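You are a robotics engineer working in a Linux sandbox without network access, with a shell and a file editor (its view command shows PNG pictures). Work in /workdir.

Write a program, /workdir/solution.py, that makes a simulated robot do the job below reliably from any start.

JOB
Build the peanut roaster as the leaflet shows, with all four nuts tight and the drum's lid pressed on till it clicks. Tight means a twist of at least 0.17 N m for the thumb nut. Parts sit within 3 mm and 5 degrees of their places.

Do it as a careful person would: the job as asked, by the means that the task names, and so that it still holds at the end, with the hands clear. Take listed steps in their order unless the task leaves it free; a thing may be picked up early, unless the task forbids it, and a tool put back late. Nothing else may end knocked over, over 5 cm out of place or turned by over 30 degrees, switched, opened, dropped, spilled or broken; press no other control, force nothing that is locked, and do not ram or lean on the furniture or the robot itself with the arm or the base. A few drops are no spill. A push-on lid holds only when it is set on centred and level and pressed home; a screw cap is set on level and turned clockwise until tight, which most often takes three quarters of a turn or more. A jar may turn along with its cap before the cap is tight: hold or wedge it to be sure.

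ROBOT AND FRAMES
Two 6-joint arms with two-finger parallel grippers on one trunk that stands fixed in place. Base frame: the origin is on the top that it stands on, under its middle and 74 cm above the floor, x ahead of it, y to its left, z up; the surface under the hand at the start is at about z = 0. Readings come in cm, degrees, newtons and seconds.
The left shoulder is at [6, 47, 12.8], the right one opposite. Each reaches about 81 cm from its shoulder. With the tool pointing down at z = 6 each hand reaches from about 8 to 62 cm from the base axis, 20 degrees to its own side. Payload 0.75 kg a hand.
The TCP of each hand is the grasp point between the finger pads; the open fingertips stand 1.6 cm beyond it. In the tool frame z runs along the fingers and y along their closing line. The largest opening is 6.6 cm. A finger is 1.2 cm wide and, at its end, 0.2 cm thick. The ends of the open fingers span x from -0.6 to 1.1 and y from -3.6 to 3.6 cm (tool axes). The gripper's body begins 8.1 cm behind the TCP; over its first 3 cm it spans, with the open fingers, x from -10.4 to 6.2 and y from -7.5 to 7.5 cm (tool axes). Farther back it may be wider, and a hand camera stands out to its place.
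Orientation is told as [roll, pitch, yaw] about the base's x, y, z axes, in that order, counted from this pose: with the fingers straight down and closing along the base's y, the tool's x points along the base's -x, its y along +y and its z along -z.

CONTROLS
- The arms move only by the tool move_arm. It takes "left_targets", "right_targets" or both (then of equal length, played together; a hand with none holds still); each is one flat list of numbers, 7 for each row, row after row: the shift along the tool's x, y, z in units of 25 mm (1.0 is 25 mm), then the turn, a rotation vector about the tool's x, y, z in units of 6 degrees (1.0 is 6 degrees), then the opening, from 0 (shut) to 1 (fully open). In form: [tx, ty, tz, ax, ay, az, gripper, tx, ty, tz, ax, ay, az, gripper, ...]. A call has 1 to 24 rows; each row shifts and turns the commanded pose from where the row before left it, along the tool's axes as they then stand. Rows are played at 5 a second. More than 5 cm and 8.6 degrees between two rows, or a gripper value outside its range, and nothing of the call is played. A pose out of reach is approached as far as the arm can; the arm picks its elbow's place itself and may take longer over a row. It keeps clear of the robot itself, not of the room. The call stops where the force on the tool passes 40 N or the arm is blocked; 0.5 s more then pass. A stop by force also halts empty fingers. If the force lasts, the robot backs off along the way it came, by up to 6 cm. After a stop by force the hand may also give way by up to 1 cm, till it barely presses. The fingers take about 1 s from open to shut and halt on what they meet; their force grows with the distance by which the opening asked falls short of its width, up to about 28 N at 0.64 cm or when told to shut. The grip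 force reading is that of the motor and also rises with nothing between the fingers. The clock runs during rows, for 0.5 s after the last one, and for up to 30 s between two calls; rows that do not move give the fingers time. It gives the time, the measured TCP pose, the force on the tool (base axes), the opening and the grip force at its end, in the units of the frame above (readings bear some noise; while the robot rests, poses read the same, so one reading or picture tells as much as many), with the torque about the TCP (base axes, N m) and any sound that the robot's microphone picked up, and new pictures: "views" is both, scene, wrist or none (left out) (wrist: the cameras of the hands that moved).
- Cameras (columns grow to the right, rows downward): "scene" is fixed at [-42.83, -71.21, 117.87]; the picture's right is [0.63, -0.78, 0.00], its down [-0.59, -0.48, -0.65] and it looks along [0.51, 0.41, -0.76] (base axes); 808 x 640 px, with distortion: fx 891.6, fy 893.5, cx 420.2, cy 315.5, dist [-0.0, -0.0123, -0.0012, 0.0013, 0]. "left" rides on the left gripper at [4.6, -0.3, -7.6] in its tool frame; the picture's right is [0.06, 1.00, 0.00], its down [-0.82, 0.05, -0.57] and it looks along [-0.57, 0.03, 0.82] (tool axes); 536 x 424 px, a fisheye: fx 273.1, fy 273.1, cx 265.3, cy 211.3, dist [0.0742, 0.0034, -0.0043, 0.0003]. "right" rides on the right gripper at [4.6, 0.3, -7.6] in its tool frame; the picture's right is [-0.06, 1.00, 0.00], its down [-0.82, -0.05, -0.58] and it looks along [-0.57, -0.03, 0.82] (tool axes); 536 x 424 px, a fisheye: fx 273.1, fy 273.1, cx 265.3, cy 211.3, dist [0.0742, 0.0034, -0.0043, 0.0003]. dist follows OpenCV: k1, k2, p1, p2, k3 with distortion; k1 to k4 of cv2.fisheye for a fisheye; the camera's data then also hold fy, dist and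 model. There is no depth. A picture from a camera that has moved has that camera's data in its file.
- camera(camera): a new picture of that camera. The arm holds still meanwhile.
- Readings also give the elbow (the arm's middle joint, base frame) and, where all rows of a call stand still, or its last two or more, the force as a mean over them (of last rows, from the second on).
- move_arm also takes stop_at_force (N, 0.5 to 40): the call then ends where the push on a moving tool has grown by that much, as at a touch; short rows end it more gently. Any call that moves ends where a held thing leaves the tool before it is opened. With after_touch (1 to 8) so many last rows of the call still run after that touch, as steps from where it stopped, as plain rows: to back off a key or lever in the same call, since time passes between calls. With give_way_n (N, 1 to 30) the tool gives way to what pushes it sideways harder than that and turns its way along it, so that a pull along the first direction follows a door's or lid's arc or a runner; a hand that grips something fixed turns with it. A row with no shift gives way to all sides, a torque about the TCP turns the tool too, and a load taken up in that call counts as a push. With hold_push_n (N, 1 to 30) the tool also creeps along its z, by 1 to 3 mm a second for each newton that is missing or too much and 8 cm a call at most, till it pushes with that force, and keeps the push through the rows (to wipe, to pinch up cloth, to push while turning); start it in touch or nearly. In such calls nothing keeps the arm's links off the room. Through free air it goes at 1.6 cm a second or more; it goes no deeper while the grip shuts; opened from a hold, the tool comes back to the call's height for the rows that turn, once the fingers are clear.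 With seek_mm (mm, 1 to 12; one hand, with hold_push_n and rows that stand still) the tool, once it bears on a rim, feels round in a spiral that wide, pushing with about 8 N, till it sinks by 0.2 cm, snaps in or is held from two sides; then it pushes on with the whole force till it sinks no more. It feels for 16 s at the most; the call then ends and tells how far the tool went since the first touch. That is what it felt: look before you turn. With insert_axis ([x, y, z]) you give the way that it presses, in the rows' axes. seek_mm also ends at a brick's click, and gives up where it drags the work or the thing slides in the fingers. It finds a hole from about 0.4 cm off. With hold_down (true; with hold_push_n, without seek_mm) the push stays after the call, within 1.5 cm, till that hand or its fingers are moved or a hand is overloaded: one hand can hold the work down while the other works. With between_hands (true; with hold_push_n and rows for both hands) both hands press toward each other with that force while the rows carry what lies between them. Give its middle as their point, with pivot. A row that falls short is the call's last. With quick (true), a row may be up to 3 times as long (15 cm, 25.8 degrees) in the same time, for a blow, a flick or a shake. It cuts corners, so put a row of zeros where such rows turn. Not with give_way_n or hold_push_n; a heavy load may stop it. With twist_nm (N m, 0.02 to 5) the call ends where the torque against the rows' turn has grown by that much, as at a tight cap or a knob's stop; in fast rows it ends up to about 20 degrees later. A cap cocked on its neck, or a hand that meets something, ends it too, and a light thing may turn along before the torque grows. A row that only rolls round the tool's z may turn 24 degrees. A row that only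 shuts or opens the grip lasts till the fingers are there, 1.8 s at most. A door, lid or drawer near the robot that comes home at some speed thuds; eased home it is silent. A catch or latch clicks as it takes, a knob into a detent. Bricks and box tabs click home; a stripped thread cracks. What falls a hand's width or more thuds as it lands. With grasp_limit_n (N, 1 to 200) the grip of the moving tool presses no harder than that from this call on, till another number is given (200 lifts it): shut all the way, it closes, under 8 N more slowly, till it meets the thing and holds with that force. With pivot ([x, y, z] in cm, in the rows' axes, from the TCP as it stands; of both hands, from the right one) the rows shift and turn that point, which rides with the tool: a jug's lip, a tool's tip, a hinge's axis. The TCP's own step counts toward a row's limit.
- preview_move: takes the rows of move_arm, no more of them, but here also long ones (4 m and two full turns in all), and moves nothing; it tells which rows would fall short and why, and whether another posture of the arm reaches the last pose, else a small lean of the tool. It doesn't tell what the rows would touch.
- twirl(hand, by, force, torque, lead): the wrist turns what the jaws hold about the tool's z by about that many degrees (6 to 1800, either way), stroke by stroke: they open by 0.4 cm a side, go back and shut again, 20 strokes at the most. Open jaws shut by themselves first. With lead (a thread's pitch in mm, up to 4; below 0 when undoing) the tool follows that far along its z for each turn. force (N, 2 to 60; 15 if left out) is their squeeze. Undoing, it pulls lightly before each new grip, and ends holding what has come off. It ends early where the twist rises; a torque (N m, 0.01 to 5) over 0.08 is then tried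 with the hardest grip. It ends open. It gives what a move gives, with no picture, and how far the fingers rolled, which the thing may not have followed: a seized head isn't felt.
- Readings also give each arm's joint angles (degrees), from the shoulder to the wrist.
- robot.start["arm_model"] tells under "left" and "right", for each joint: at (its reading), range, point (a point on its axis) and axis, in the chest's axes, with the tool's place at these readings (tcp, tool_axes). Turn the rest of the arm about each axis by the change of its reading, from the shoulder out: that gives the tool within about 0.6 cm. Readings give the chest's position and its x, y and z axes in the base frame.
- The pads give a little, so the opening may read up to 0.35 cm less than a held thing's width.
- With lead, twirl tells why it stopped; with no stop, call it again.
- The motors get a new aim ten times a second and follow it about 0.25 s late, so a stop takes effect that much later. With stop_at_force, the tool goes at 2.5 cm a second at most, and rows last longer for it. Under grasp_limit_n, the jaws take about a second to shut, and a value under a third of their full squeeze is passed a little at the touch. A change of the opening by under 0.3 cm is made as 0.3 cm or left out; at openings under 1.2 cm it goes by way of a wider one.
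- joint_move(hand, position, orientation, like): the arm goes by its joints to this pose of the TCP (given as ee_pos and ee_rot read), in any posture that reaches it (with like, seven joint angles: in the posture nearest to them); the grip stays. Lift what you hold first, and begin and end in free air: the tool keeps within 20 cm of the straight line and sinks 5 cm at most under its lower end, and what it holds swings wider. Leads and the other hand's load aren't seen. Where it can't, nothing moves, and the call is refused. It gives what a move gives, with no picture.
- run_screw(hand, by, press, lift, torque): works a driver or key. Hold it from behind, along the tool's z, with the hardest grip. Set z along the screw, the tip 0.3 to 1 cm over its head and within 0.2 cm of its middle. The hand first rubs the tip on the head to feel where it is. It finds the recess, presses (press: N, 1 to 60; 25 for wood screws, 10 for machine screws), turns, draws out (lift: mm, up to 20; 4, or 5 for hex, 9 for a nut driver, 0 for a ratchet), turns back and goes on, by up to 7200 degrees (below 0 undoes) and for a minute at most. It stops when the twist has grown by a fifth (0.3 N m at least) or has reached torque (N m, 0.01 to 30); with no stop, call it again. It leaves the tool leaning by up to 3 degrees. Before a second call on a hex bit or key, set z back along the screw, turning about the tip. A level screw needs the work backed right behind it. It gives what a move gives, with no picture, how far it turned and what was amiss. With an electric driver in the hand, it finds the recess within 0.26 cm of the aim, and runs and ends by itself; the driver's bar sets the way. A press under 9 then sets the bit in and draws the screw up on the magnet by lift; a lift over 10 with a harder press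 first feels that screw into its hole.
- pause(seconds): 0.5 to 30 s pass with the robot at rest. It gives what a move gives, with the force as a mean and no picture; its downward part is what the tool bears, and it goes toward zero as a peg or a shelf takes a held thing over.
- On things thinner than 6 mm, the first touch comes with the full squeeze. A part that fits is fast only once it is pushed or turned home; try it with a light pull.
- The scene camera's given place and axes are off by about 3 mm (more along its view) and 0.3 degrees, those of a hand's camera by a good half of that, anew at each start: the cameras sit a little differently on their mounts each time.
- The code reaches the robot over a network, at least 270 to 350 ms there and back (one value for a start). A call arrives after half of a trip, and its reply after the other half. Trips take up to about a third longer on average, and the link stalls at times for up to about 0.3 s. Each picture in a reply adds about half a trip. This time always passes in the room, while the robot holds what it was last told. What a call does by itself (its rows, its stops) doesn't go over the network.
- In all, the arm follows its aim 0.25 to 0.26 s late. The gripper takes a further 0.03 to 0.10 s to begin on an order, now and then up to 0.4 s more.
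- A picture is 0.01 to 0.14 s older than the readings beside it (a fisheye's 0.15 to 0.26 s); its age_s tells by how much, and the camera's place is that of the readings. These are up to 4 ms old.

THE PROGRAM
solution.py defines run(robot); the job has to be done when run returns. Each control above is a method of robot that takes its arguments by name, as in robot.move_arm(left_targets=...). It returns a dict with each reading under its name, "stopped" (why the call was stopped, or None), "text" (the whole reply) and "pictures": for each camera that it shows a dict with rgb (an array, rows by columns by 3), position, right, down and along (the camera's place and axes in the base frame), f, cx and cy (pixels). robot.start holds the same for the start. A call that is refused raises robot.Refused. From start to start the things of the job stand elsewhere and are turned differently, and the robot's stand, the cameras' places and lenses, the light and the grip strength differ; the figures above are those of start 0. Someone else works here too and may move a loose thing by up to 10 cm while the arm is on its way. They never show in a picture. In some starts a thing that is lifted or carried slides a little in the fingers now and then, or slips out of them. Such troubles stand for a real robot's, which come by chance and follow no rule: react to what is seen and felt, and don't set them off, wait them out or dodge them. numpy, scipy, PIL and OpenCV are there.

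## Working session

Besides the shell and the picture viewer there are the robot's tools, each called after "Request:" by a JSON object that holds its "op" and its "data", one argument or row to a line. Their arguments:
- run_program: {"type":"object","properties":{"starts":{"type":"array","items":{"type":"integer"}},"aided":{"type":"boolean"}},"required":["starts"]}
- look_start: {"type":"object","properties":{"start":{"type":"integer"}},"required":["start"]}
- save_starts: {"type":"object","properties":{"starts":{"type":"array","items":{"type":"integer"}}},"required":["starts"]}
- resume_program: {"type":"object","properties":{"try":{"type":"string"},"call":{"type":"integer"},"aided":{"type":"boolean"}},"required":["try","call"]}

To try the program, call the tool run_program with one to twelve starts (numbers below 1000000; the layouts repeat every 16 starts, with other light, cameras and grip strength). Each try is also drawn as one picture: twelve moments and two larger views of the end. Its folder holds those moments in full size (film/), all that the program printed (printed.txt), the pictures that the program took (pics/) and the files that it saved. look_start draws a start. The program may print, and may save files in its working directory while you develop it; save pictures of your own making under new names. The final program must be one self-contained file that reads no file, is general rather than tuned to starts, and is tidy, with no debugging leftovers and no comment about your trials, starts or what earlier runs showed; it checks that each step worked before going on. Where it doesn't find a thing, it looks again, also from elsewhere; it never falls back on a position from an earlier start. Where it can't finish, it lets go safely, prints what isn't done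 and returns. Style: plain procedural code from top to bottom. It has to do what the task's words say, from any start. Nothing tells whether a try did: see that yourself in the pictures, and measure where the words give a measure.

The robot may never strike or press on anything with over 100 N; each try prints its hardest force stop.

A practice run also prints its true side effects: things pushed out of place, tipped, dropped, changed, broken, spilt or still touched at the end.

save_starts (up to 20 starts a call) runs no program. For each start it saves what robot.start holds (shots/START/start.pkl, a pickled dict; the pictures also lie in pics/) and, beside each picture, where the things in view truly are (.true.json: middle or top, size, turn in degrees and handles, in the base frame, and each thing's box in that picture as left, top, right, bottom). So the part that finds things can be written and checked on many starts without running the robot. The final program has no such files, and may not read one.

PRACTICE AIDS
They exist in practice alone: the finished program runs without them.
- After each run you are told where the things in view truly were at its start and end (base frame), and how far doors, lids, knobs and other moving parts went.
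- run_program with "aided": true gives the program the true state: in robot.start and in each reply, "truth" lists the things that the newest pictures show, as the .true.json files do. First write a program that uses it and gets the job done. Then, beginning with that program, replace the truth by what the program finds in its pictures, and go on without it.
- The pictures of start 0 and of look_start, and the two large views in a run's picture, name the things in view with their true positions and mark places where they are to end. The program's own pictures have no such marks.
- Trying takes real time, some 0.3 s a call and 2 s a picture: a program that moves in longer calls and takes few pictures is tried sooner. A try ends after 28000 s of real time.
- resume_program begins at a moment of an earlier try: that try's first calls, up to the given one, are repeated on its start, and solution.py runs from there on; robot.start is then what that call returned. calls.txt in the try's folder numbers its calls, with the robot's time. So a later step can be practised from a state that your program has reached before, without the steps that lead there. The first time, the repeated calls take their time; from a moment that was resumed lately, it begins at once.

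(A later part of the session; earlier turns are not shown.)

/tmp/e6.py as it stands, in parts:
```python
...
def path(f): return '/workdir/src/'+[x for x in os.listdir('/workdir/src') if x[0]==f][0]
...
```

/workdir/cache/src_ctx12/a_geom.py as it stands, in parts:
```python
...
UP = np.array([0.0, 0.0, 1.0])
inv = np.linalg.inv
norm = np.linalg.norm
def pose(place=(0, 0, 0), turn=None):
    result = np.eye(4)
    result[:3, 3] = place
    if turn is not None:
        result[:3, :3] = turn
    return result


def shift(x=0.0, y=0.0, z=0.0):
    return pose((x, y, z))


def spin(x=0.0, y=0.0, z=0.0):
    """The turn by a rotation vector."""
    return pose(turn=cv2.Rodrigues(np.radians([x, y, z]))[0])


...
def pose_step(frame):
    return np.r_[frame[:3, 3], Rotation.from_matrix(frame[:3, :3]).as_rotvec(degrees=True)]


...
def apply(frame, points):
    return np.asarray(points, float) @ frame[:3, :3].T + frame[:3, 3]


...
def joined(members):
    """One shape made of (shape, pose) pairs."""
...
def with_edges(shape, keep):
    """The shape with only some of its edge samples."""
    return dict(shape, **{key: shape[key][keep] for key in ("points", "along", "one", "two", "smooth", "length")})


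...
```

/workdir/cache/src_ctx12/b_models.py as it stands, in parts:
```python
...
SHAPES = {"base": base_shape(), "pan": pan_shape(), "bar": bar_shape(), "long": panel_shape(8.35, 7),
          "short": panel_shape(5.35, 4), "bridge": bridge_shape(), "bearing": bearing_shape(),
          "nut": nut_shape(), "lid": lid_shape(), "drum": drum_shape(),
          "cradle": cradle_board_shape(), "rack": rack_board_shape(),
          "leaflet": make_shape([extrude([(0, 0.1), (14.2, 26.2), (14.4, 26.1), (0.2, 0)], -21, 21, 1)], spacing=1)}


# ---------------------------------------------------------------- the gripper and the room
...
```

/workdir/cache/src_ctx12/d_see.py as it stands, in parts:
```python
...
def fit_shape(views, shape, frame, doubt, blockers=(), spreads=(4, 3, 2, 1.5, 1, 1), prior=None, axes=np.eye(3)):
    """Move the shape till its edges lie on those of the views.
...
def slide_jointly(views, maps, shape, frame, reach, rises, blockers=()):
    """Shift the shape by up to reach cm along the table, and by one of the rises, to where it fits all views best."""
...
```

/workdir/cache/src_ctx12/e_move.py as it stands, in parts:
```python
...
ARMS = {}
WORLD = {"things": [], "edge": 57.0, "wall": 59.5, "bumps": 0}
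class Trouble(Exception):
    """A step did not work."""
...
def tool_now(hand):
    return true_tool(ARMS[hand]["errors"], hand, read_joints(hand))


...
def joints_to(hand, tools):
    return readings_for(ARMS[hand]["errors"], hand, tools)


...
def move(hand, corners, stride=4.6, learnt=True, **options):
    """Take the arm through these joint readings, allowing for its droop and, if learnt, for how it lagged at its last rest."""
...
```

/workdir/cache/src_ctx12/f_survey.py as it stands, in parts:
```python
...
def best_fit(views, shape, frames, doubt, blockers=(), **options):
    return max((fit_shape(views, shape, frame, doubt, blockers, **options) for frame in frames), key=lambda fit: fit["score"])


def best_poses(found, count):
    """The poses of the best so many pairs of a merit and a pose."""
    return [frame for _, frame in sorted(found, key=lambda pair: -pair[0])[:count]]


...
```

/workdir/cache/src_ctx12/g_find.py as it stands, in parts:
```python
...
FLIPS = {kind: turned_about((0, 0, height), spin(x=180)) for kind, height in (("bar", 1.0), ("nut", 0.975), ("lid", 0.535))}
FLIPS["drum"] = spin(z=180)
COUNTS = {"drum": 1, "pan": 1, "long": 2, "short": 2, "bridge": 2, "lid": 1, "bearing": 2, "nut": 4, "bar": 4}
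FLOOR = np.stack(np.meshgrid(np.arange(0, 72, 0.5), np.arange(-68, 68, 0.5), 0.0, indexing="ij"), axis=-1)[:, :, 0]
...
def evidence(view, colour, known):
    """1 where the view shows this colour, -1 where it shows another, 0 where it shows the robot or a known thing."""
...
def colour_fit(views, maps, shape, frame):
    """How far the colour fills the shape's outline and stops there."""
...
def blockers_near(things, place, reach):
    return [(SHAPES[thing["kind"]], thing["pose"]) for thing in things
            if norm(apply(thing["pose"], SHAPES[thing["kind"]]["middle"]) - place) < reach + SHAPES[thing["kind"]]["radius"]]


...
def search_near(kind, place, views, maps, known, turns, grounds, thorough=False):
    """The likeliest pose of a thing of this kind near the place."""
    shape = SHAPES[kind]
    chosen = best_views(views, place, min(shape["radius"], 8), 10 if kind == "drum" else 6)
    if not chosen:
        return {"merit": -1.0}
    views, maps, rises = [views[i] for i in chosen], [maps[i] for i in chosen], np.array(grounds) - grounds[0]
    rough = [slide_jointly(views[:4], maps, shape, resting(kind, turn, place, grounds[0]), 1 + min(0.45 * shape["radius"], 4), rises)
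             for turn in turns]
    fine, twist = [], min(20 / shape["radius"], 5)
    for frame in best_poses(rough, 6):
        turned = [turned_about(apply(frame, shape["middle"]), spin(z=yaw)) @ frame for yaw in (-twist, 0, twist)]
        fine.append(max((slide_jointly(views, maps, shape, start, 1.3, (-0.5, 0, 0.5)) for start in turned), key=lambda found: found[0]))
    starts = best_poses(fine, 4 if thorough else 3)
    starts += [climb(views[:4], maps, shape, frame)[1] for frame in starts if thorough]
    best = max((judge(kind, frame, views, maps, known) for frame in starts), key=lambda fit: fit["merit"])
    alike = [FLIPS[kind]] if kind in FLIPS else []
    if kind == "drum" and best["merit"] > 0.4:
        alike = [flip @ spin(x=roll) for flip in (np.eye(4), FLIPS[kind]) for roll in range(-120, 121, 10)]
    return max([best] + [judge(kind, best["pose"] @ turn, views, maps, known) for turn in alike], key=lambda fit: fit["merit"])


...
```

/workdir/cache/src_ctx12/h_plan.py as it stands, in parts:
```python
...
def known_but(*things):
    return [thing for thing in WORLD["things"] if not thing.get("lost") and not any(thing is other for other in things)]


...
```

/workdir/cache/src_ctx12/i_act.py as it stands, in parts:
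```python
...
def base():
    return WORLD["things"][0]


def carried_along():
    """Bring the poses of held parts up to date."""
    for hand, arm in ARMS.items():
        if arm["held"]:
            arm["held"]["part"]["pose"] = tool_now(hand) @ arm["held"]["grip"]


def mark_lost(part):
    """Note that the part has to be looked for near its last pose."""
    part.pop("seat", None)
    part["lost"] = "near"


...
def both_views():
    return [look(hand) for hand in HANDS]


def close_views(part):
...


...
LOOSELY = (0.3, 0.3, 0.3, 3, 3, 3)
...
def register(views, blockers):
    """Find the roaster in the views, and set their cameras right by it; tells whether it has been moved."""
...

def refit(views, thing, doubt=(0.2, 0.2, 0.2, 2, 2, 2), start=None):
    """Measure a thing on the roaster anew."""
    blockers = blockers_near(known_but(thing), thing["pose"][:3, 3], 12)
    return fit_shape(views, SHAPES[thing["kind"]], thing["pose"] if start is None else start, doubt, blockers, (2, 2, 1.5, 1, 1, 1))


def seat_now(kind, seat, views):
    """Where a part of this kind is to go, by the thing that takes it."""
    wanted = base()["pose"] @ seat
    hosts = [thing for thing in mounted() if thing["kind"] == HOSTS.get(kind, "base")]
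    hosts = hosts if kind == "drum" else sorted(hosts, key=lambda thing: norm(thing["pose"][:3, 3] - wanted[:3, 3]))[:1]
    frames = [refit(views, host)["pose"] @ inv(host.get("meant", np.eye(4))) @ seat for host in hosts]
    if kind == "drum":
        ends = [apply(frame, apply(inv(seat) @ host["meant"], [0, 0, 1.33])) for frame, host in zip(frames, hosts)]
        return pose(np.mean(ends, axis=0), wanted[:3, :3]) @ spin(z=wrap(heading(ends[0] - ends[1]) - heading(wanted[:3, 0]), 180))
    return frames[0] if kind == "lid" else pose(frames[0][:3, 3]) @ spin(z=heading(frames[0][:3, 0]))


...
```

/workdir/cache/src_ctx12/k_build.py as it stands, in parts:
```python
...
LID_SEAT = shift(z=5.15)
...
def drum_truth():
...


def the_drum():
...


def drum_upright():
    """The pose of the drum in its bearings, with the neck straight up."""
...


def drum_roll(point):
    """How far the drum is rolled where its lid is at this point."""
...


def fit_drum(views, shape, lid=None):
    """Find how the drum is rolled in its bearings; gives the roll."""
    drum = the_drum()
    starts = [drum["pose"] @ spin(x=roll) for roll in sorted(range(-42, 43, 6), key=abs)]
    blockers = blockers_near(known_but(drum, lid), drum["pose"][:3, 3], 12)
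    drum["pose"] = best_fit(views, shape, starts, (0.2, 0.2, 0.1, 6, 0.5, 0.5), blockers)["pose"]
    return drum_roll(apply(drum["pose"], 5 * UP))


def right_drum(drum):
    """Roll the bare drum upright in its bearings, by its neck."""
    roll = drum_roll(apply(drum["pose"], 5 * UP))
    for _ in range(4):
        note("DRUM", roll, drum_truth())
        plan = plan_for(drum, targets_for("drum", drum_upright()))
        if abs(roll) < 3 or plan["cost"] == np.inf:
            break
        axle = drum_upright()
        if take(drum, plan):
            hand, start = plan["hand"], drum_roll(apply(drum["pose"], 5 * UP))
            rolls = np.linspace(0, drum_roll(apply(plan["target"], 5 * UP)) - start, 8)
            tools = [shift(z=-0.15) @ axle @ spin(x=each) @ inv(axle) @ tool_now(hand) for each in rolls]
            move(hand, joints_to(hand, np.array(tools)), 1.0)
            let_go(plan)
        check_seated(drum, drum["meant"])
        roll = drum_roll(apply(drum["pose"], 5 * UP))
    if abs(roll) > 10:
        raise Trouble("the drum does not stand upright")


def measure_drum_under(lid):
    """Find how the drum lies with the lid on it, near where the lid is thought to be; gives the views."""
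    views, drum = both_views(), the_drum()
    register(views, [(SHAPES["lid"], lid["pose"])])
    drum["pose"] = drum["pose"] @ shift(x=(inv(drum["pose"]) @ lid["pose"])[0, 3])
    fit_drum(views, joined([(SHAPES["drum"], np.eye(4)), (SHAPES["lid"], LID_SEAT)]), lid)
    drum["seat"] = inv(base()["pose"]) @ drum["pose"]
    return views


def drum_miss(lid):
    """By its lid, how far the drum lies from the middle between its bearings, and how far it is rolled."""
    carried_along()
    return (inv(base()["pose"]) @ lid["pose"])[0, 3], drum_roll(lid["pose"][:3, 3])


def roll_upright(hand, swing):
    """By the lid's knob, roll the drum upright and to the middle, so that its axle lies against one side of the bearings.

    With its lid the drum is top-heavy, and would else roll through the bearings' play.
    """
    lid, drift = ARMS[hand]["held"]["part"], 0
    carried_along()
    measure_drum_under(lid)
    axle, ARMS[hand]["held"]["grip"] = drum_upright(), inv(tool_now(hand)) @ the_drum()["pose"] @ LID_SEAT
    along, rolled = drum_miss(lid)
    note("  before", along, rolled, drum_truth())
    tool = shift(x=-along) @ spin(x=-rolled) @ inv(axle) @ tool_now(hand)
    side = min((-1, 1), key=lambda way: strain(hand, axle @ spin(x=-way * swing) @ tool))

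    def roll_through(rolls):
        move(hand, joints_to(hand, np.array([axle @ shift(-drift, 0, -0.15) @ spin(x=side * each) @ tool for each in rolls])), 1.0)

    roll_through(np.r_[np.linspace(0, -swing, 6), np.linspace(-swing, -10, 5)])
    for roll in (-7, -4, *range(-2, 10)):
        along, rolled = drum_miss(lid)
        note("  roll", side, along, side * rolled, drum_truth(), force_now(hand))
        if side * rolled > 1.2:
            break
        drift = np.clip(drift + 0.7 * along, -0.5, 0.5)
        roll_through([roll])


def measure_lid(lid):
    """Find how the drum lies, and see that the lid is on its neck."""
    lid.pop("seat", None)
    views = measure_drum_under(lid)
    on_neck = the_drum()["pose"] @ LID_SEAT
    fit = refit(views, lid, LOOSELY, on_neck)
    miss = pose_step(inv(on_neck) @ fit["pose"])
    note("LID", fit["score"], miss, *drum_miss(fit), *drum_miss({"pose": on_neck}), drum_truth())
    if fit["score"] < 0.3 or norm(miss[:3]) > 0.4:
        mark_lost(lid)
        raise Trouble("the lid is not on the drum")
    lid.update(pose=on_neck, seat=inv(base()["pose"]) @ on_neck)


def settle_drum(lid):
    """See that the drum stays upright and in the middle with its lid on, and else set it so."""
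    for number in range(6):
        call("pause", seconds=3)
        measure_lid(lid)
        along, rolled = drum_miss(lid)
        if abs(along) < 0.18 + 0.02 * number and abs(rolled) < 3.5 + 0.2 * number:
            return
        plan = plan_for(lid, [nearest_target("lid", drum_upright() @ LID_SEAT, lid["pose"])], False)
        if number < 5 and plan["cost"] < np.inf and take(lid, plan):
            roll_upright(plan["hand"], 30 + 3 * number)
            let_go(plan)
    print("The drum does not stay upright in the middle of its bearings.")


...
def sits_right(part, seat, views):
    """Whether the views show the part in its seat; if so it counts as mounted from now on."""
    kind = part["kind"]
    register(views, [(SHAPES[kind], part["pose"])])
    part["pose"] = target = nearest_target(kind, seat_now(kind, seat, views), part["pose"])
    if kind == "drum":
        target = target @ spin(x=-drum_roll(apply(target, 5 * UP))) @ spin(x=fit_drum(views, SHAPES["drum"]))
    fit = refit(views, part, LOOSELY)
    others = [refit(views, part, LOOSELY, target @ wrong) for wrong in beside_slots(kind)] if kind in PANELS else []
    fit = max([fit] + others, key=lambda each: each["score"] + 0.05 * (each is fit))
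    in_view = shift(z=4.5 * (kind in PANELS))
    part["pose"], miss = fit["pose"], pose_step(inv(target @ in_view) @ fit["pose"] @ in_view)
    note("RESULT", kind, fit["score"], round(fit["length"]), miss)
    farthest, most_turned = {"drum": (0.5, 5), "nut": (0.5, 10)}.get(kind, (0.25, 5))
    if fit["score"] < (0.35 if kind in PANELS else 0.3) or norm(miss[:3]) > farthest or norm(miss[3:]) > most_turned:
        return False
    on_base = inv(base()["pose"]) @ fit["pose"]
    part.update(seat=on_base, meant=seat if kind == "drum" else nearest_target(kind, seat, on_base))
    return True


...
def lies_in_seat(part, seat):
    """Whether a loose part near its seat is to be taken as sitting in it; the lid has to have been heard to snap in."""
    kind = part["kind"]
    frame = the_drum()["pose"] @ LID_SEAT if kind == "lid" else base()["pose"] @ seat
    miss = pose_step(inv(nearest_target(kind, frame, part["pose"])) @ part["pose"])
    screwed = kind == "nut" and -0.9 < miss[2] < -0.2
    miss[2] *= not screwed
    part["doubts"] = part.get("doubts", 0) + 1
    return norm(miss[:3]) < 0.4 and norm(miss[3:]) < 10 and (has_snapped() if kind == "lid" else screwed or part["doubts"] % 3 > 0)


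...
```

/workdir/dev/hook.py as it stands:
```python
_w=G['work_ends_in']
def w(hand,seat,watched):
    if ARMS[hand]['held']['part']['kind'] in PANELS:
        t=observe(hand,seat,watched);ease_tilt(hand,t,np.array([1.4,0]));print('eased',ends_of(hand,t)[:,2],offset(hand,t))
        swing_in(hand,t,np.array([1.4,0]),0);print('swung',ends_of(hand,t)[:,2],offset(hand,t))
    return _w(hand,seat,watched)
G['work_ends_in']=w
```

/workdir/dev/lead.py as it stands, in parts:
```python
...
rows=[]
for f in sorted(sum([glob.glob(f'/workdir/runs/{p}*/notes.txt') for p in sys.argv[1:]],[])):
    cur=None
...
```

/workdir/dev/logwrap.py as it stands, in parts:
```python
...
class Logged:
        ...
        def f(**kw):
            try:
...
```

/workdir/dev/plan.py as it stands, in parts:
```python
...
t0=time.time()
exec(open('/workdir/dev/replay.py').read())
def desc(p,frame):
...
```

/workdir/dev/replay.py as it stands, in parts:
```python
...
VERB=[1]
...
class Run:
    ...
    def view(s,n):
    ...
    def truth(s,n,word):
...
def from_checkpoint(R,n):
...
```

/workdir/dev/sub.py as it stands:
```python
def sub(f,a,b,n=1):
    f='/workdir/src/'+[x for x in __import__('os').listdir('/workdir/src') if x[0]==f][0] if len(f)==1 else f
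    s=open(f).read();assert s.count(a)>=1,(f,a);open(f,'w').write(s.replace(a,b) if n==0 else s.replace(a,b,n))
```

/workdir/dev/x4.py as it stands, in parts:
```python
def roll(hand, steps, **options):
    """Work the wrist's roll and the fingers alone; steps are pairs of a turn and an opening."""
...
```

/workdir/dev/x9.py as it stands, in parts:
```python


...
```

```bash
cd /workdir && cat > /tmp/e1.py <<'E'
exec(open('dev/sub.py').read())
sub('g','FLIPS["drum"] = spin(z=180)\n','')
sub('g','[flip @ spin(x=roll) for flip in (np.eye(4), FLIPS[kind]) for roll in range(-120, 121, 10)]','[spin(z=yaw) @ spin(x=roll) for yaw in (0, 180) for roll in range(-120, 121, 10)]')
s=open('src/k_build.py').read()
a=s.index('def fit_drum(');b=s.index('def right_drum(')
s=s[:a]+'''def fit_drum(views):
    """Find how the bare drum is rolled in its bearings; gives the roll."""
    drum = the_drum()
    fits = {roll: refit(views, drum, (0.2, 0.2, 0.1, 6, 0.5, 0.5), drum["pose"] @ spin(x=roll), 4) for roll in range(-42, 43, 6)}
    drum["pose"] = fits[max(fits, key=lambda roll: fits[roll]["score"] - 0.001 * abs(roll))]["pose"]
    return drum_roll(apply(drum["pose"], 5 * UP))


'''+s[b:]
a=s.index('def measure_drum_under(');b=s.index('def drum_miss(')
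s=s[:a]+'''def drum_under(frame):
    """The pose of the drum in its bearings where its lid has this pose."""
    return drum_upright() @ shift(x=(inv(drum_upright()) @ frame)[0, 3]) @ spin(x=drum_roll(frame[:3, 3]))


def find_lid_on_drum(lid, views):
    """Find the lid, and by it how the drum lies; tells whether the lid shows on the neck."""
    drum, shape = the_drum(), SHAPES["lid"]
    register(views, [(shape, lid["pose"])])
    maps = [evidence(view, "brass", known_but(drum, lid)) for view in views]
    slid = [slide_jointly(views, maps, shape, drum_upright() @ spin(x=roll) @ LID_SEAT, 0.6, [0]) for roll in range(-60, 61, 6)]
    closed, blockers = joined([(SHAPES["drum"], np.eye(4)), (shape, LID_SEAT)]), blockers_near(known_but(drum, lid), drum["pose"][:3, 3], 12)
    whole = fit_shape(views, closed, drum_under(best_poses(slid, 1)[0]), (0.2, 0.2, 0.1, 2, 0.5, 0.5), blockers)["pose"]
    fit = best_fit(views, shape, [whole @ LID_SEAT] + best_poses(slid, 1), LOOSELY, spreads=(2, 2, 1.5, 1, 1, 1), prior=whole @ LID_SEAT)
    note("  lid", fit["score"], pose_step(inv(whole @ LID_SEAT) @ fit["pose"]))
    if fit["score"] < 0.3 or norm((fit["pose"] - whole @ LID_SEAT)[:3, 3]) > 0.5:
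        return False
    drum["pose"] = whole
    drum["pose"] = drum_under(fit["pose"])
    drum["seat"], lid["pose"] = inv(base()["pose"]) @ drum["pose"], drum["pose"] @ LID_SEAT
    return True


'''+s[b:]
a=s.index('    carried_along()\n    measure_drum_under(lid)');b=s.index('    along, rolled = drum_miss(lid)\n    note("  before"')
s=s[:a]+'''    carried_along()
    find_lid_on_drum(lid, both_views())
    axle, ARMS[hand]["held"]["grip"] = drum_upright(), inv(tool_now(hand)) @ lid["pose"]
'''+s[b:]
a=s.index('    def roll_through(');b=s.index('    roll_through(np.r_')
s=s[:a]+'''    def roll_through(rolls):
        drums = [shift(-drift, -0.12 * side * max(roll - 2, 0), -0.15) @ spin(x=side * min(roll, 2)) for roll in rolls]
        move(hand, joints_to(hand, axle @ np.array(drums) @ tool), 1.0)

'''+s[b:]
a=s.index('def measure_lid(');b=s.index('def settle_drum(')
s=s[:a]+'''def measure_lid(lid):
    """Find how the drum lies, and see that the lid is on its neck, in doubt from other sides too."""
    lid.pop("seat", None)
    if not find_lid_on_drum(lid, both_views()) and not find_lid_on_drum(lid, close_views(lid)):
        mark_lost(lid)
        raise Trouble("the lid is not on the drum")
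    note("LID", *drum_miss(lid), drum_truth())
    lid["seat"] = inv(base()["pose"]) @ lid["pose"]


'''+s[b:]
open('src/k_build.py','w').write(s)
sub('k','spin(x=fit_drum(views, SHAPES["drum"]))','spin(x=fit_drum(views))')
sub('k','frame = the_drum()["pose"] @ LID_SEAT if kind == "lid"','frame = drum_under(part["pose"]) @ LID_SEAT if kind == "lid"')
sub('i','''start=None):
    """Measure a thing on the roaster anew."""''','''start=None, spread=2):
    """Measure a thing on the roaster anew."""''')
sub('i','doubt, blockers, (2, 2, 1.5, 1, 1, 1))','doubt, blockers, (spread, 2, 1.5, 1, 1, 1))')
E
python /tmp/e1.py; cat > /tmp/b4.py <<'E'
exec(open('/workdir/dev/replay.py').read())
import re,time
LAST=[0]
def note(*w):
    if w[0]=='  lid': LAST[0]=w[1:]
for name in sorted(os.path.basename(p) for a in sys.argv[1:] for p in glob.glob('/workdir/runs/%s*'%a)):
    R=Run(name);txt=open(R.d+'/notes.txt').read();out=[]
    cps=[int(x) for x in re.findall(r"\[(\d+) \d+s\] CHECKPOINT",txt)];nd=[int(x) for x in re.findall(r"\[(\d+) \d+s\] DRUM ",txt)][-1]
    c=min(x for x in cps if x>=nd)
    for m in re.finditer(r"\[(\d+) \d+s\]\s+(LID|before) ",txt):
        n=int(m[1]);from_checkpoint(R,c);lid=[t for t in WORLD['things'] if t['kind']=='lid'][0];lid['pose']=the_drum()['pose']@LID_SEAT;lid['lost']=None
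        V=[R.view(x) for x in (n-1,n)];ok=find_lid_on_drum(lid,V)
        d,b=R.truth(n,'drum')[0],R.truth(n,'base')[0];a,r=drum_miss(lid)
        ta=float(spin(z=b["yaw"])[:3, 0] @ np.subtract(d["centre"], b["centre"]));ta-=3.1*np.sign(ta)
        out.append("%s%.2f %.2f/%.1f"%('' if ok else 'NO ',LAST[0][0],a-ta,abs(r)-d['tilt']))
    print(name,' | '.join(out))
E
python /tmp/b4.py 028 029
```

```text
028_start48 0.42 -0.08/0.4
028_start49 0.46 0.11/0.3
028_start52 0.51 0.03/0.5
028_start53 0.52 0.11/0.3
028_start55 0.49 0.12/0.2
028_start57 0.47 -0.06/0.1
028_start59 0.47 0.16/-0.4
028_start60 0.49 -0.06/0.7 | 0.52 0.02/-0.3
028_start61 0.46 0.11/0.2
028_start62 0.44 -0.03/-0.3
029_start48 0.42 -0.03/0.3 | 0.43 0.03/0.0 | 0.44 0.04/-0.1 | 0.45 -0.19/0.3 | 0.43 -0.05/0.1 | 0.42 -0.01/-0.6 | 0.44 0.01/-0.7
029_start49 0.43 -0.07/0.6 | 0.47 0.03/0.1 | 0.42 -0.01/0.3 | 0.46 0.02/0.1 | 0.42 -0.01/-0.5 | 0.43 -0.02/0.5 | 0.43 -0.02/0.4
029_start52 0.51 0.07/0.4 | 0.50 0.03/0.8 | 0.54 -0.03/0.1 | NO 0.00 0.03/-13.8 | 0.46 -0.05/0.3 | 0.46 -0.05/0.4
029_start53 0.49 0.02/-0.2 | 0.46 0.05/0.1 | 0.47 -0.03/-0.9 | 0.49 -0.07/-0.1 | 0.54 0.04/-0.2 | 0.50 0.30/-0.1 | 0.50 0.29/-0.1
029_start59 0.52 0.02/0.0 | 0.48 -0.10/-0.1 | 0.50 -0.03/-0.2 | 0.49 -0.12/0.4 | 0.47 -0.09/0.3 | 0.51 -0.06/0.1 | 0.51 -0.07/0.0
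029_start60 0.52 -0.03/0.3 | 0.52 0.02/0.3 | 0.51 0.03/0.4 | 0.51 0.01/0.8 | 0.48 -0.01/-0.4 | 0.54 0.04/0.0 | 0.50 0.06/0.0 | 0.55 0.03/-0.3 | 0.56 0.02/-0.4
029_start61 0.43 0.02/0.4 | 0.46 -0.06/0.3 | 0.45 0.05/-0.2 | 0.44 -0.08/-0.3 | NO 0.00 0.05/-3.8 | 0.41 0.04/0.3
029_start62 0.48 0.01/0.4 | 0.45 0.07/0.3 | 0.49 0.04/-0.3 | 0.46 -0.00/0.7 | 0.48 -0.01/-0.0 | 0.47 0.04/0.1 | 0.47 0.04/-0.0
```

```bash
cd /workdir && cat > /tmp/e2.py <<'E'
s=open('src/k_build.py').read()
a=s.index('    closed, blockers = joined([(SHAPES["drum"]');b=s.index('def drum_miss(')
s=s[:a]+'''    fits = [refit(views, lid, (0.3, 0.3, 0.1, 2, 1, 1), drum_under(frame) @ LID_SEAT, 3) for frame in best_poses(slid, 4)]
    fit = max(fits, key=lambda each: each["score"] + 0.3 * colour_fit(views, maps, shape, each["pose"]))
    if fit["score"] < 0.3:
        return False
    lid["pose"] = fit["pose"]
    drum["pose"] = refit(views, drum, (0.2, 0.1, 0.1, 1, 0.5, 0.5), drum_under(lid["pose"]), 3)["pose"]
    note("  lid", fit["score"], (inv(drum["pose"]) @ lid["pose"])[0, 3])
    drum["pose"] = drum_under(lid["pose"])
    drum["seat"], lid["pose"] = inv(base()["pose"]) @ drum["pose"], drum["pose"] @ LID_SEAT
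    return True


'''+s[b:]
s=s.replace('refit(views, lid, (0.3, 0.3, 0.1, 2, 1, 1), drum_under(frame) @ LID_SEAT, 3) for frame in best_poses(slid, 4)]','fit_shape(views, shape, drum_under(frame) @ LID_SEAT, (0.3, 0.3, 0.1, 2, 1, 1)) for frame in best_poses(slid, 4)]')
open('src/k_build.py','w').write(s)
E
python /tmp/e2.py; sed -i 's|out.append(.*|out.append("%s%.2f %.2f,%.2f/%.1f"%("" if ok else "NO ",LAST[0][0],a-ta,a-ta-LAST[0][1],abs(r)-d["tilt"]));E.append((a-ta,a-ta-LAST[0][1]))|; s|^LAST=\[0\]|LAST=[0];E=[]|' /tmp/b4.py; echo 'E=np.array(E);print(np.sqrt((np.c_[E,E.mean(1)]**2).mean(0)).round(3)*100)' >> /tmp/b4.py; python /tmp/b4.py 028;python /tmp/b4.py 029
```

```text
028_start48 0.42 -0.09,-0.02/0.2
028_start49 0.47 0.10,0.03/0.2
028_start52 0.52 0.03,-0.04/0.4
028_start53 0.52 0.11,0.05/0.4
028_start55 0.49 0.12,0.04/-0.1
028_start57 0.47 -0.04,-0.13/0.5
028_start59 0.47 0.17,0.06/-0.2
028_start60 0.48 -0.07,-0.15/0.7 | 0.52 0.02,-0.05/-0.4
028_start61 0.46 0.11,0.16/0.3
028_start62 0.44 -0.03,-0.02/-0.5
[9.3 8.4 8.1]
029_start48 0.41 -0.02,-0.02/0.4 | 0.42 -0.00,0.03/0.5 | 0.42 0.03,-0.03/-0.3 | 0.45 -0.17,-0.18/0.4 | 0.42 -0.05,-0.10/0.1 | 0.41 0.03,0.02/-1.0 | 0.44 0.03,0.03/-0.9
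029_start49 0.43 -0.07,-0.17/0.5 | 0.47 0.03,-0.05/0.3 | 0.43 -0.01,-0.10/0.1 | 0.46 0.02,-0.06/0.2 | 0.42 -0.01,-0.13/-0.6 | 0.43 -0.02,-0.10/0.6 | 0.43 -0.02,-0.11/0.4
029_start52 0.51 0.07,0.10/0.4 | 0.50 0.03,-0.07/0.6 | 0.54 -0.03,-0.07/-0.1 | 0.41 -0.09,-0.04/0.1 | 0.46 -0.05,-0.03/0.2 | 0.45 -0.05,-0.02/0.2
029_start53 0.49 0.01,0.03/0.2 | 0.46 0.06,0.10/0.4 | 0.47 -0.02,-0.12/-0.6 | 0.49 -0.07,-0.12/-0.3 | 0.53 0.05,0.01/-0.6 | 0.49 0.29,0.26/-0.5 | 0.48 0.28,0.25/-0.4
029_start59 0.51 0.01,0.07/-0.1 | 0.47 -0.09,-0.14/0.3 | 0.51 -0.04,-0.07/-0.1 | 0.48 -0.09,-0.15/-0.0 | 0.47 -0.09,-0.12/0.3 | 0.49 -0.05,-0.03/0.1 | 0.49 -0.05,-0.02/0.2
029_start60 0.52 -0.04,-0.02/0.3 | 0.53 0.02,-0.05/0.2 | 0.50 0.03,-0.07/0.3 | 0.51 0.01,-0.08/0.7 | 0.50 -0.02,-0.11/-0.1 | 0.54 0.04,-0.04/-0.0 | 0.51 0.05,-0.02/-0.4 | 0.54 0.04,-0.02/-0.5 | 0.55 0.04,-0.02/-0.5
029_start61 0.43 0.01,-0.02/0.6 | 0.46 -0.07,-0.07/0.4 | 0.46 0.04,0.01/-0.4 | 0.43 -0.06,-0.02/-0.4 | 0.39 -0.03,0.04/-0.2 | 0.41 0.05,0.00/0.5
029_start62 0.49 0.00,0.02/0.3 | 0.45 0.07,-0.00/0.2 | 0.47 0.03,-0.11/-0.4 | 0.46 -0.01,-0.11/0.9 | 0.47 -0.01,-0.15/0.0 | 0.47 0.02,-0.10/0.1 | 0.47 0.02,-0.08/-0.1
[7.2 9.4 7.7]
```

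```bash
cd /workdir && cat > /tmp/b5.py <<'E'
exec(open('/workdir/dev/replay.py').read())
import re,time
VERB[0]=0
D=SHAPES['drum'];CRANK=with_edges(D,D['points'][:,0]>11)
for name in sorted(os.path.basename(p) for a in sys.argv[1:] for p in glob.glob('/workdir/runs/%s*'%a)):
    R=Run(name);txt=open(R.d+'/notes.txt').read();out=[]
    cps=[int(x) for x in re.findall(r"\[(\d+) \d+s\] CHECKPOINT",txt)];nd=[int(x) for x in re.findall(r"\[(\d+) \d+s\] DRUM ",txt)][-1]
    c=min(x for x in cps if x>=nd)
    for m in re.finditer(r"\[(\d+) \d+s\] RESULT drum",txt):
        n=int(m[1]);from_checkpoint(R,c);drum=the_drum()
        ns=[n-1,n] if n-1 in R.files else [x for x in range(n-7,n+1) if x in R.files]
        V=[R.view(x) for x in ns];drum.pop('seat');register(V,[(D,drum['pose'])]);roll=fit_drum(V)
        P=drum['pose'];bl=blockers_near(known_but(drum),P[:3,3],12)
        w=[refit(V,drum,LOOSELY,P@spin(z=y))['score'] for y in (0,180)]
        k=[fit_shape(V,CRANK,P@spin(z=y),(0.1,0.1,0.1,1,.5,.5),bl,(2,1.5,1,1)) for y in (0,180)]
        out.append("roll %.0f/%d whole %.2f %.2f crank %.2f(%d) %.2f(%d)"%(roll,R.truth(n,'drum')[0]['tilt'],*w,k[0]['score'],k[0]['length'],k[1]['score'],k[1]['length']))
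    print(name,' | '.join(out))
E
python /tmp/b5.py 028 029
```

```text
028_start48 roll -0/0 whole 0.48 0.48 crank 0.50(421) 0.11(51)
028_start49 roll 0/1 whole 0.57 0.53 crank 0.60(397) 0.03(172)
028_start52 roll 0/0 whole 0.56 0.56 crank 0.60(345) 0.00(0)
028_start53 roll 1/1 whole 0.60 0.56 crank 0.63(397) 0.07(178)
028_start55 roll -1/0 whole 0.52 0.51 crank 0.50(375) 0.06(36)
028_start57 roll -1/0 whole 0.62 0.59 crank 0.61(377) 0.05(168) | roll -2/1 whole 0.56 0.54 crank 0.55(497) 0.13(150)
028_start59 roll -2/1 whole 0.57 0.53 crank 0.52(299) 0.08(267) | roll -1/1 whole 0.64 0.54 crank 0.48(31) 0.12(337)
028_start60 roll -1/1 whole 0.48 0.47 crank 0.56(365) 0.12(44)
028_start61 roll -1/0 whole 0.51 0.52 crank 0.53(294) 0.09(53)
028_start62 roll 0/0 whole 0.52 0.51 crank 0.57(363) 0.07(205)
029_start48 roll 0/0 whole 0.45 0.44 crank 0.50(331) 0.10(57)
029_start49 roll 0/0 whole 0.54 0.50 crank 0.58(398) 0.05(175)
029_start52 roll -0/0 whole 0.53 0.54 crank 0.60(348) 0.00(0)
029_start53 roll -1/0 whole 0.51 0.47 crank 0.64(412) 0.05(188)
029_start59 roll 10/9 whole 0.51 0.54 crank 0.18(237) 0.40(189) | roll -2/1 whole 0.67 0.62 crank 0.00(0) 0.46(365)
029_start60 roll 0/0 whole 0.55 0.53 crank 0.61(327) 0.10(45)
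029_start61 roll -0/0 whole 0.56 0.54 crank 0.60(337) 0.06(47)
029_start62 roll 0/0 whole 0.54 0.52 crank 0.59(361) 0.05(171)
```

```bash
cd /workdir && cat > /tmp/e3.py <<'E'
exec(open('dev/sub.py').read())
sub('b','''spacing=1)}
''','''spacing=1)}
CRANK = with_edges(SHAPES["drum"], SHAPES["drum"]["points"][:, 0] > 11)
''')
sub('k','''def right_drum(drum):''','''def by_its_crank(drum, views):
    """The drum's pose, turned end for end if the views show its crank at the other end."""
    frames, blockers = [drum["pose"], drum["pose"] @ spin(z=180)], blockers_near(known_but(drum), drum["pose"][:3, 3], 12)
    return max(frames, key=lambda frame: max(fit_shape(views, CRANK, frame, (0.1, 0.1, 0.1, 1, 0.5, 0.5), blockers, (2, 1.5, 1, 1))["score"], 0.25))


def right_drum(drum):''')
sub('k','''spin(x=fit_drum(views))
''','''spin(x=fit_drum(views))
        part["pose"] = by_its_crank(part, views)
''')
sub('i','''    wanted = base()["pose"] @ seat
''','''    wanted = base()["pose"] @ seat
    if kind == "lid":
        fit_drum(views)
''')
E
python /tmp/e3.py; cat > /tmp/b6.py <<'E'
exec(open('/workdir/dev/replay.py').read())
import re,time
VERB[0]=0
for name in sorted(os.path.basename(p) for a in sys.argv[1:] for p in glob.glob('/workdir/runs/%s*'%a)):
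    R=Run(name);txt=open(R.d+'/notes.txt').read();out=[]
    if 'held lid' not in txt: continue
    cps=[int(x) for x in re.findall(r"\[(\d+) \d+s\] CHECKPOINT",txt)];nd=[int(x) for x in re.findall(r"\[(\d+) \d+s\] DRUM ",txt)][-1]
    c=min(x for x in cps if x>=nd)
    for m in re.finditer(r"\[(\d+) \d+s\] RESULT drum",txt):
        n=int(m[1]);from_checkpoint(R,c);drum=the_drum();drum.pop('seat')
        ns=[n-1,n] if n-1 in R.files else [x for x in range(n-7,n+1) if x in R.files]
        out.append(str(sits_right(drum,shift(z=11.3),[R.view(x) for x in ns])))
    for m in re.finditer(r"\[(\d+) \d+s\] held lid.*\n.* off ",txt):
        n=int(m[1]);from_checkpoint(R,c);drum=the_drum();lid=[t for t in WORLD['things'] if t['kind']=='lid'][0];lid['pose']=shift(z=2.5)@the_drum()['pose']@LID_SEAT;lid['lost']=None
        V=[R.view(x) for x in (n-1,n) if x in R.files];register(V,[(SHAPES['lid'],lid['pose'])]);t0=time.time();roll=fit_drum(V)
        out.append("%.0f/%d"%(roll,R.truth(n,'drum')[0]['tilt']))
    print(name,' | '.join(out),'%.1fs'%(time.time()-t0))
E
python /tmp/b6.py 028 029
```

```text
028_start48 True | -0/0 1.2s
028_start49 True | 0/1 | 0/1 1.4s
028_start52 True | 0/0 1.4s
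028_start53 True | 0/1 1.2s
028_start55 True | -1/0 1.2s
028_start57 True | True | -1/1 1.3s
028_start59 True | True | -1/1 1.4s
028_start60 True | -1/1 1.3s
028_start61 True | -1/0 1.2s
028_start62 True | 0/0 1.2s
029_start48 True | 0/0 | 0/0 | -0/0 1.0s
029_start49 True | 0/0 1.4s
029_start52 True | -0/0 1.2s
029_start53 True | -1/0 | 11/11 | -1/1 | -1/0 | -0/0 | 11/12 | -0/2 1.0s
029_start59 False | False | -2/1 1.0s
029_start60 True | 0/0 1.2s
029_start61 True | -0/0 1.1s
029_start62 True | 0/0 1.1s
```

```bash
cd /workdir && sed -n '/^def drum_under/,/^def settle_drum/p' src/k_build.py; dev/mk.sh dev/x7.py; (timeout 550 python dev/mock.py 7 /workdir/dev/hook.py | tail -3; grep -c RESULT /tmp/mock/notes.txt; tail -5 /tmp/mock/notes.txt | cut -c1-200); dev/mk.sh dev/x9.py
```

```text
def drum_under(frame):
    """The pose of the drum in its bearings where its lid has this pose."""
    return drum_upright() @ shift(x=(inv(drum_upright()) @ frame)[0, 3]) @ spin(x=drum_roll(frame[:3, 3]))


def find_lid_on_drum(lid, views):
    """Find the lid, and by it how the drum lies; tells whether the lid shows on the neck."""
    drum, shape = the_drum(), SHAPES["lid"]
    register(views, [(shape, lid["pose"])])
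    maps = [evidence(view, "brass", known_but(drum, lid)) for view in views]
    slid = [slide_jointly(views, maps, shape, drum_upright() @ spin(x=roll) @ LID_SEAT, 0.6, [0]) for roll in range(-60, 61, 6)]
    fits = [fit_shape(views, shape, drum_under(frame) @ LID_SEAT, (0.3, 0.3, 0.1, 2, 1, 1)) for frame in best_poses(slid, 4)]
    fit = max(fits, key=lambda each: each["score"] + 0.3 * colour_fit(views, maps, shape, each["pose"]))
    if fit["score"] < 0.3:
        return False
    lid["pose"] = fit["pose"]
    drum["pose"] = refit(views, drum, (0.2, 0.1, 0.1, 1, 0.5, 0.5), drum_under(lid["pose"]), 3)["pose"]
    note("  lid", fit["score"], (inv(drum["pose"]) @ lid["pose"])[0, 3])
    drum["pose"] = drum_under(lid["pose"])
    drum["seat"], lid["pose"] = inv(base()["pose"]) @ drum["pose"], drum["pose"] @ LID_SEAT
    return True


def drum_miss(lid):
    """By its lid, how far the drum lies from the middle between its bearings, and how far it is rolled."""
    carried_along()
    return (inv(base()["pose"]) @ lid["pose"])[0, 3], drum_roll(lid["pose"][:3, 3])


def roll_upright(hand, swing):
    """By the lid's knob, roll the drum upright and to the middle, so that its axle lies against one side of the bearings.

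    With its lid the drum is top-heavy, and would else roll through the bearings' play.
    """
    lid, drift = ARMS[hand]["held"]["part"], 0
    carried_along()
    find_lid_on_drum(lid, both_views())
    axle, ARMS[hand]["held"]["grip"] = drum_upright(), inv(tool_now(hand)) @ lid["pose"]
    along, rolled = drum_miss(lid)
    note("  before", along, rolled, drum_truth())
    tool = shift(x=-along) @ spin(x=-rolled) @ inv(axle) @ tool_now(hand)
    side = min((-1, 1), key=lambda way: strain(hand, axle @ spin(x=-way * swing) @ tool))

    def roll_through(rolls):
        drums = [shift(-drift, -0.12 * side * max(roll - 2, 0), -0.15) @ spin(x=side * min(roll, 2)) for roll in rolls]
        move(hand, joints_to(hand, axle @ np.array(drums) @ tool), 1.0)

    roll_through(np.r_[np.linspace(0, -swing, 6), np.linspace(-swing, -10, 5)])
    for roll in (-7, -4, *range(-2, 10)):
        along, rolled = drum_miss(lid)
        note("  roll", side, along, side * rolled, drum_truth(), force_now(hand))
        if side * rolled > 1.2:
            break
        drift = np.clip(drift + 0.7 * along, -0.5, 0.5)
        roll_through([roll])


def measure_lid(lid):
    """Find how the drum lies, and see that the lid is on its neck, in doubt from other sides too."""
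    lid.pop("seat", None)
    if not find_lid_on_drum(lid, both_views()) and not find_lid_on_drum(lid, close_views(lid)):
        mark_lost(lid)
        raise Trouble("the lid is not on the drum")
    note("LID", *drum_miss(lid), drum_truth())
    lid["seat"] = inv(base()["pose"]) @ lid["pose"]


def settle_drum(lid):
3128 solution.py
swung [4.25 4.95] [ 0.17  0.13  4.6   0.01  3.74 -1.4 ]
The drum does not stay upright in the middle of its bearings.
real 91 cpu 116
18
[1015 1393s] base 0.75 [0. 0. 0.]
[1015 1393s]   cam left 0.75 1402 [0. 0. 0. 0. 0. 0.]
[1015 1393s]   cam right 0.75 507 [0. 0. 0. 0. 0. 0.]
[1015 1393s]   lid 0.75 -0.00
[1015 1393s] LID 0.00 -60.00 []
3137 solution.py
```

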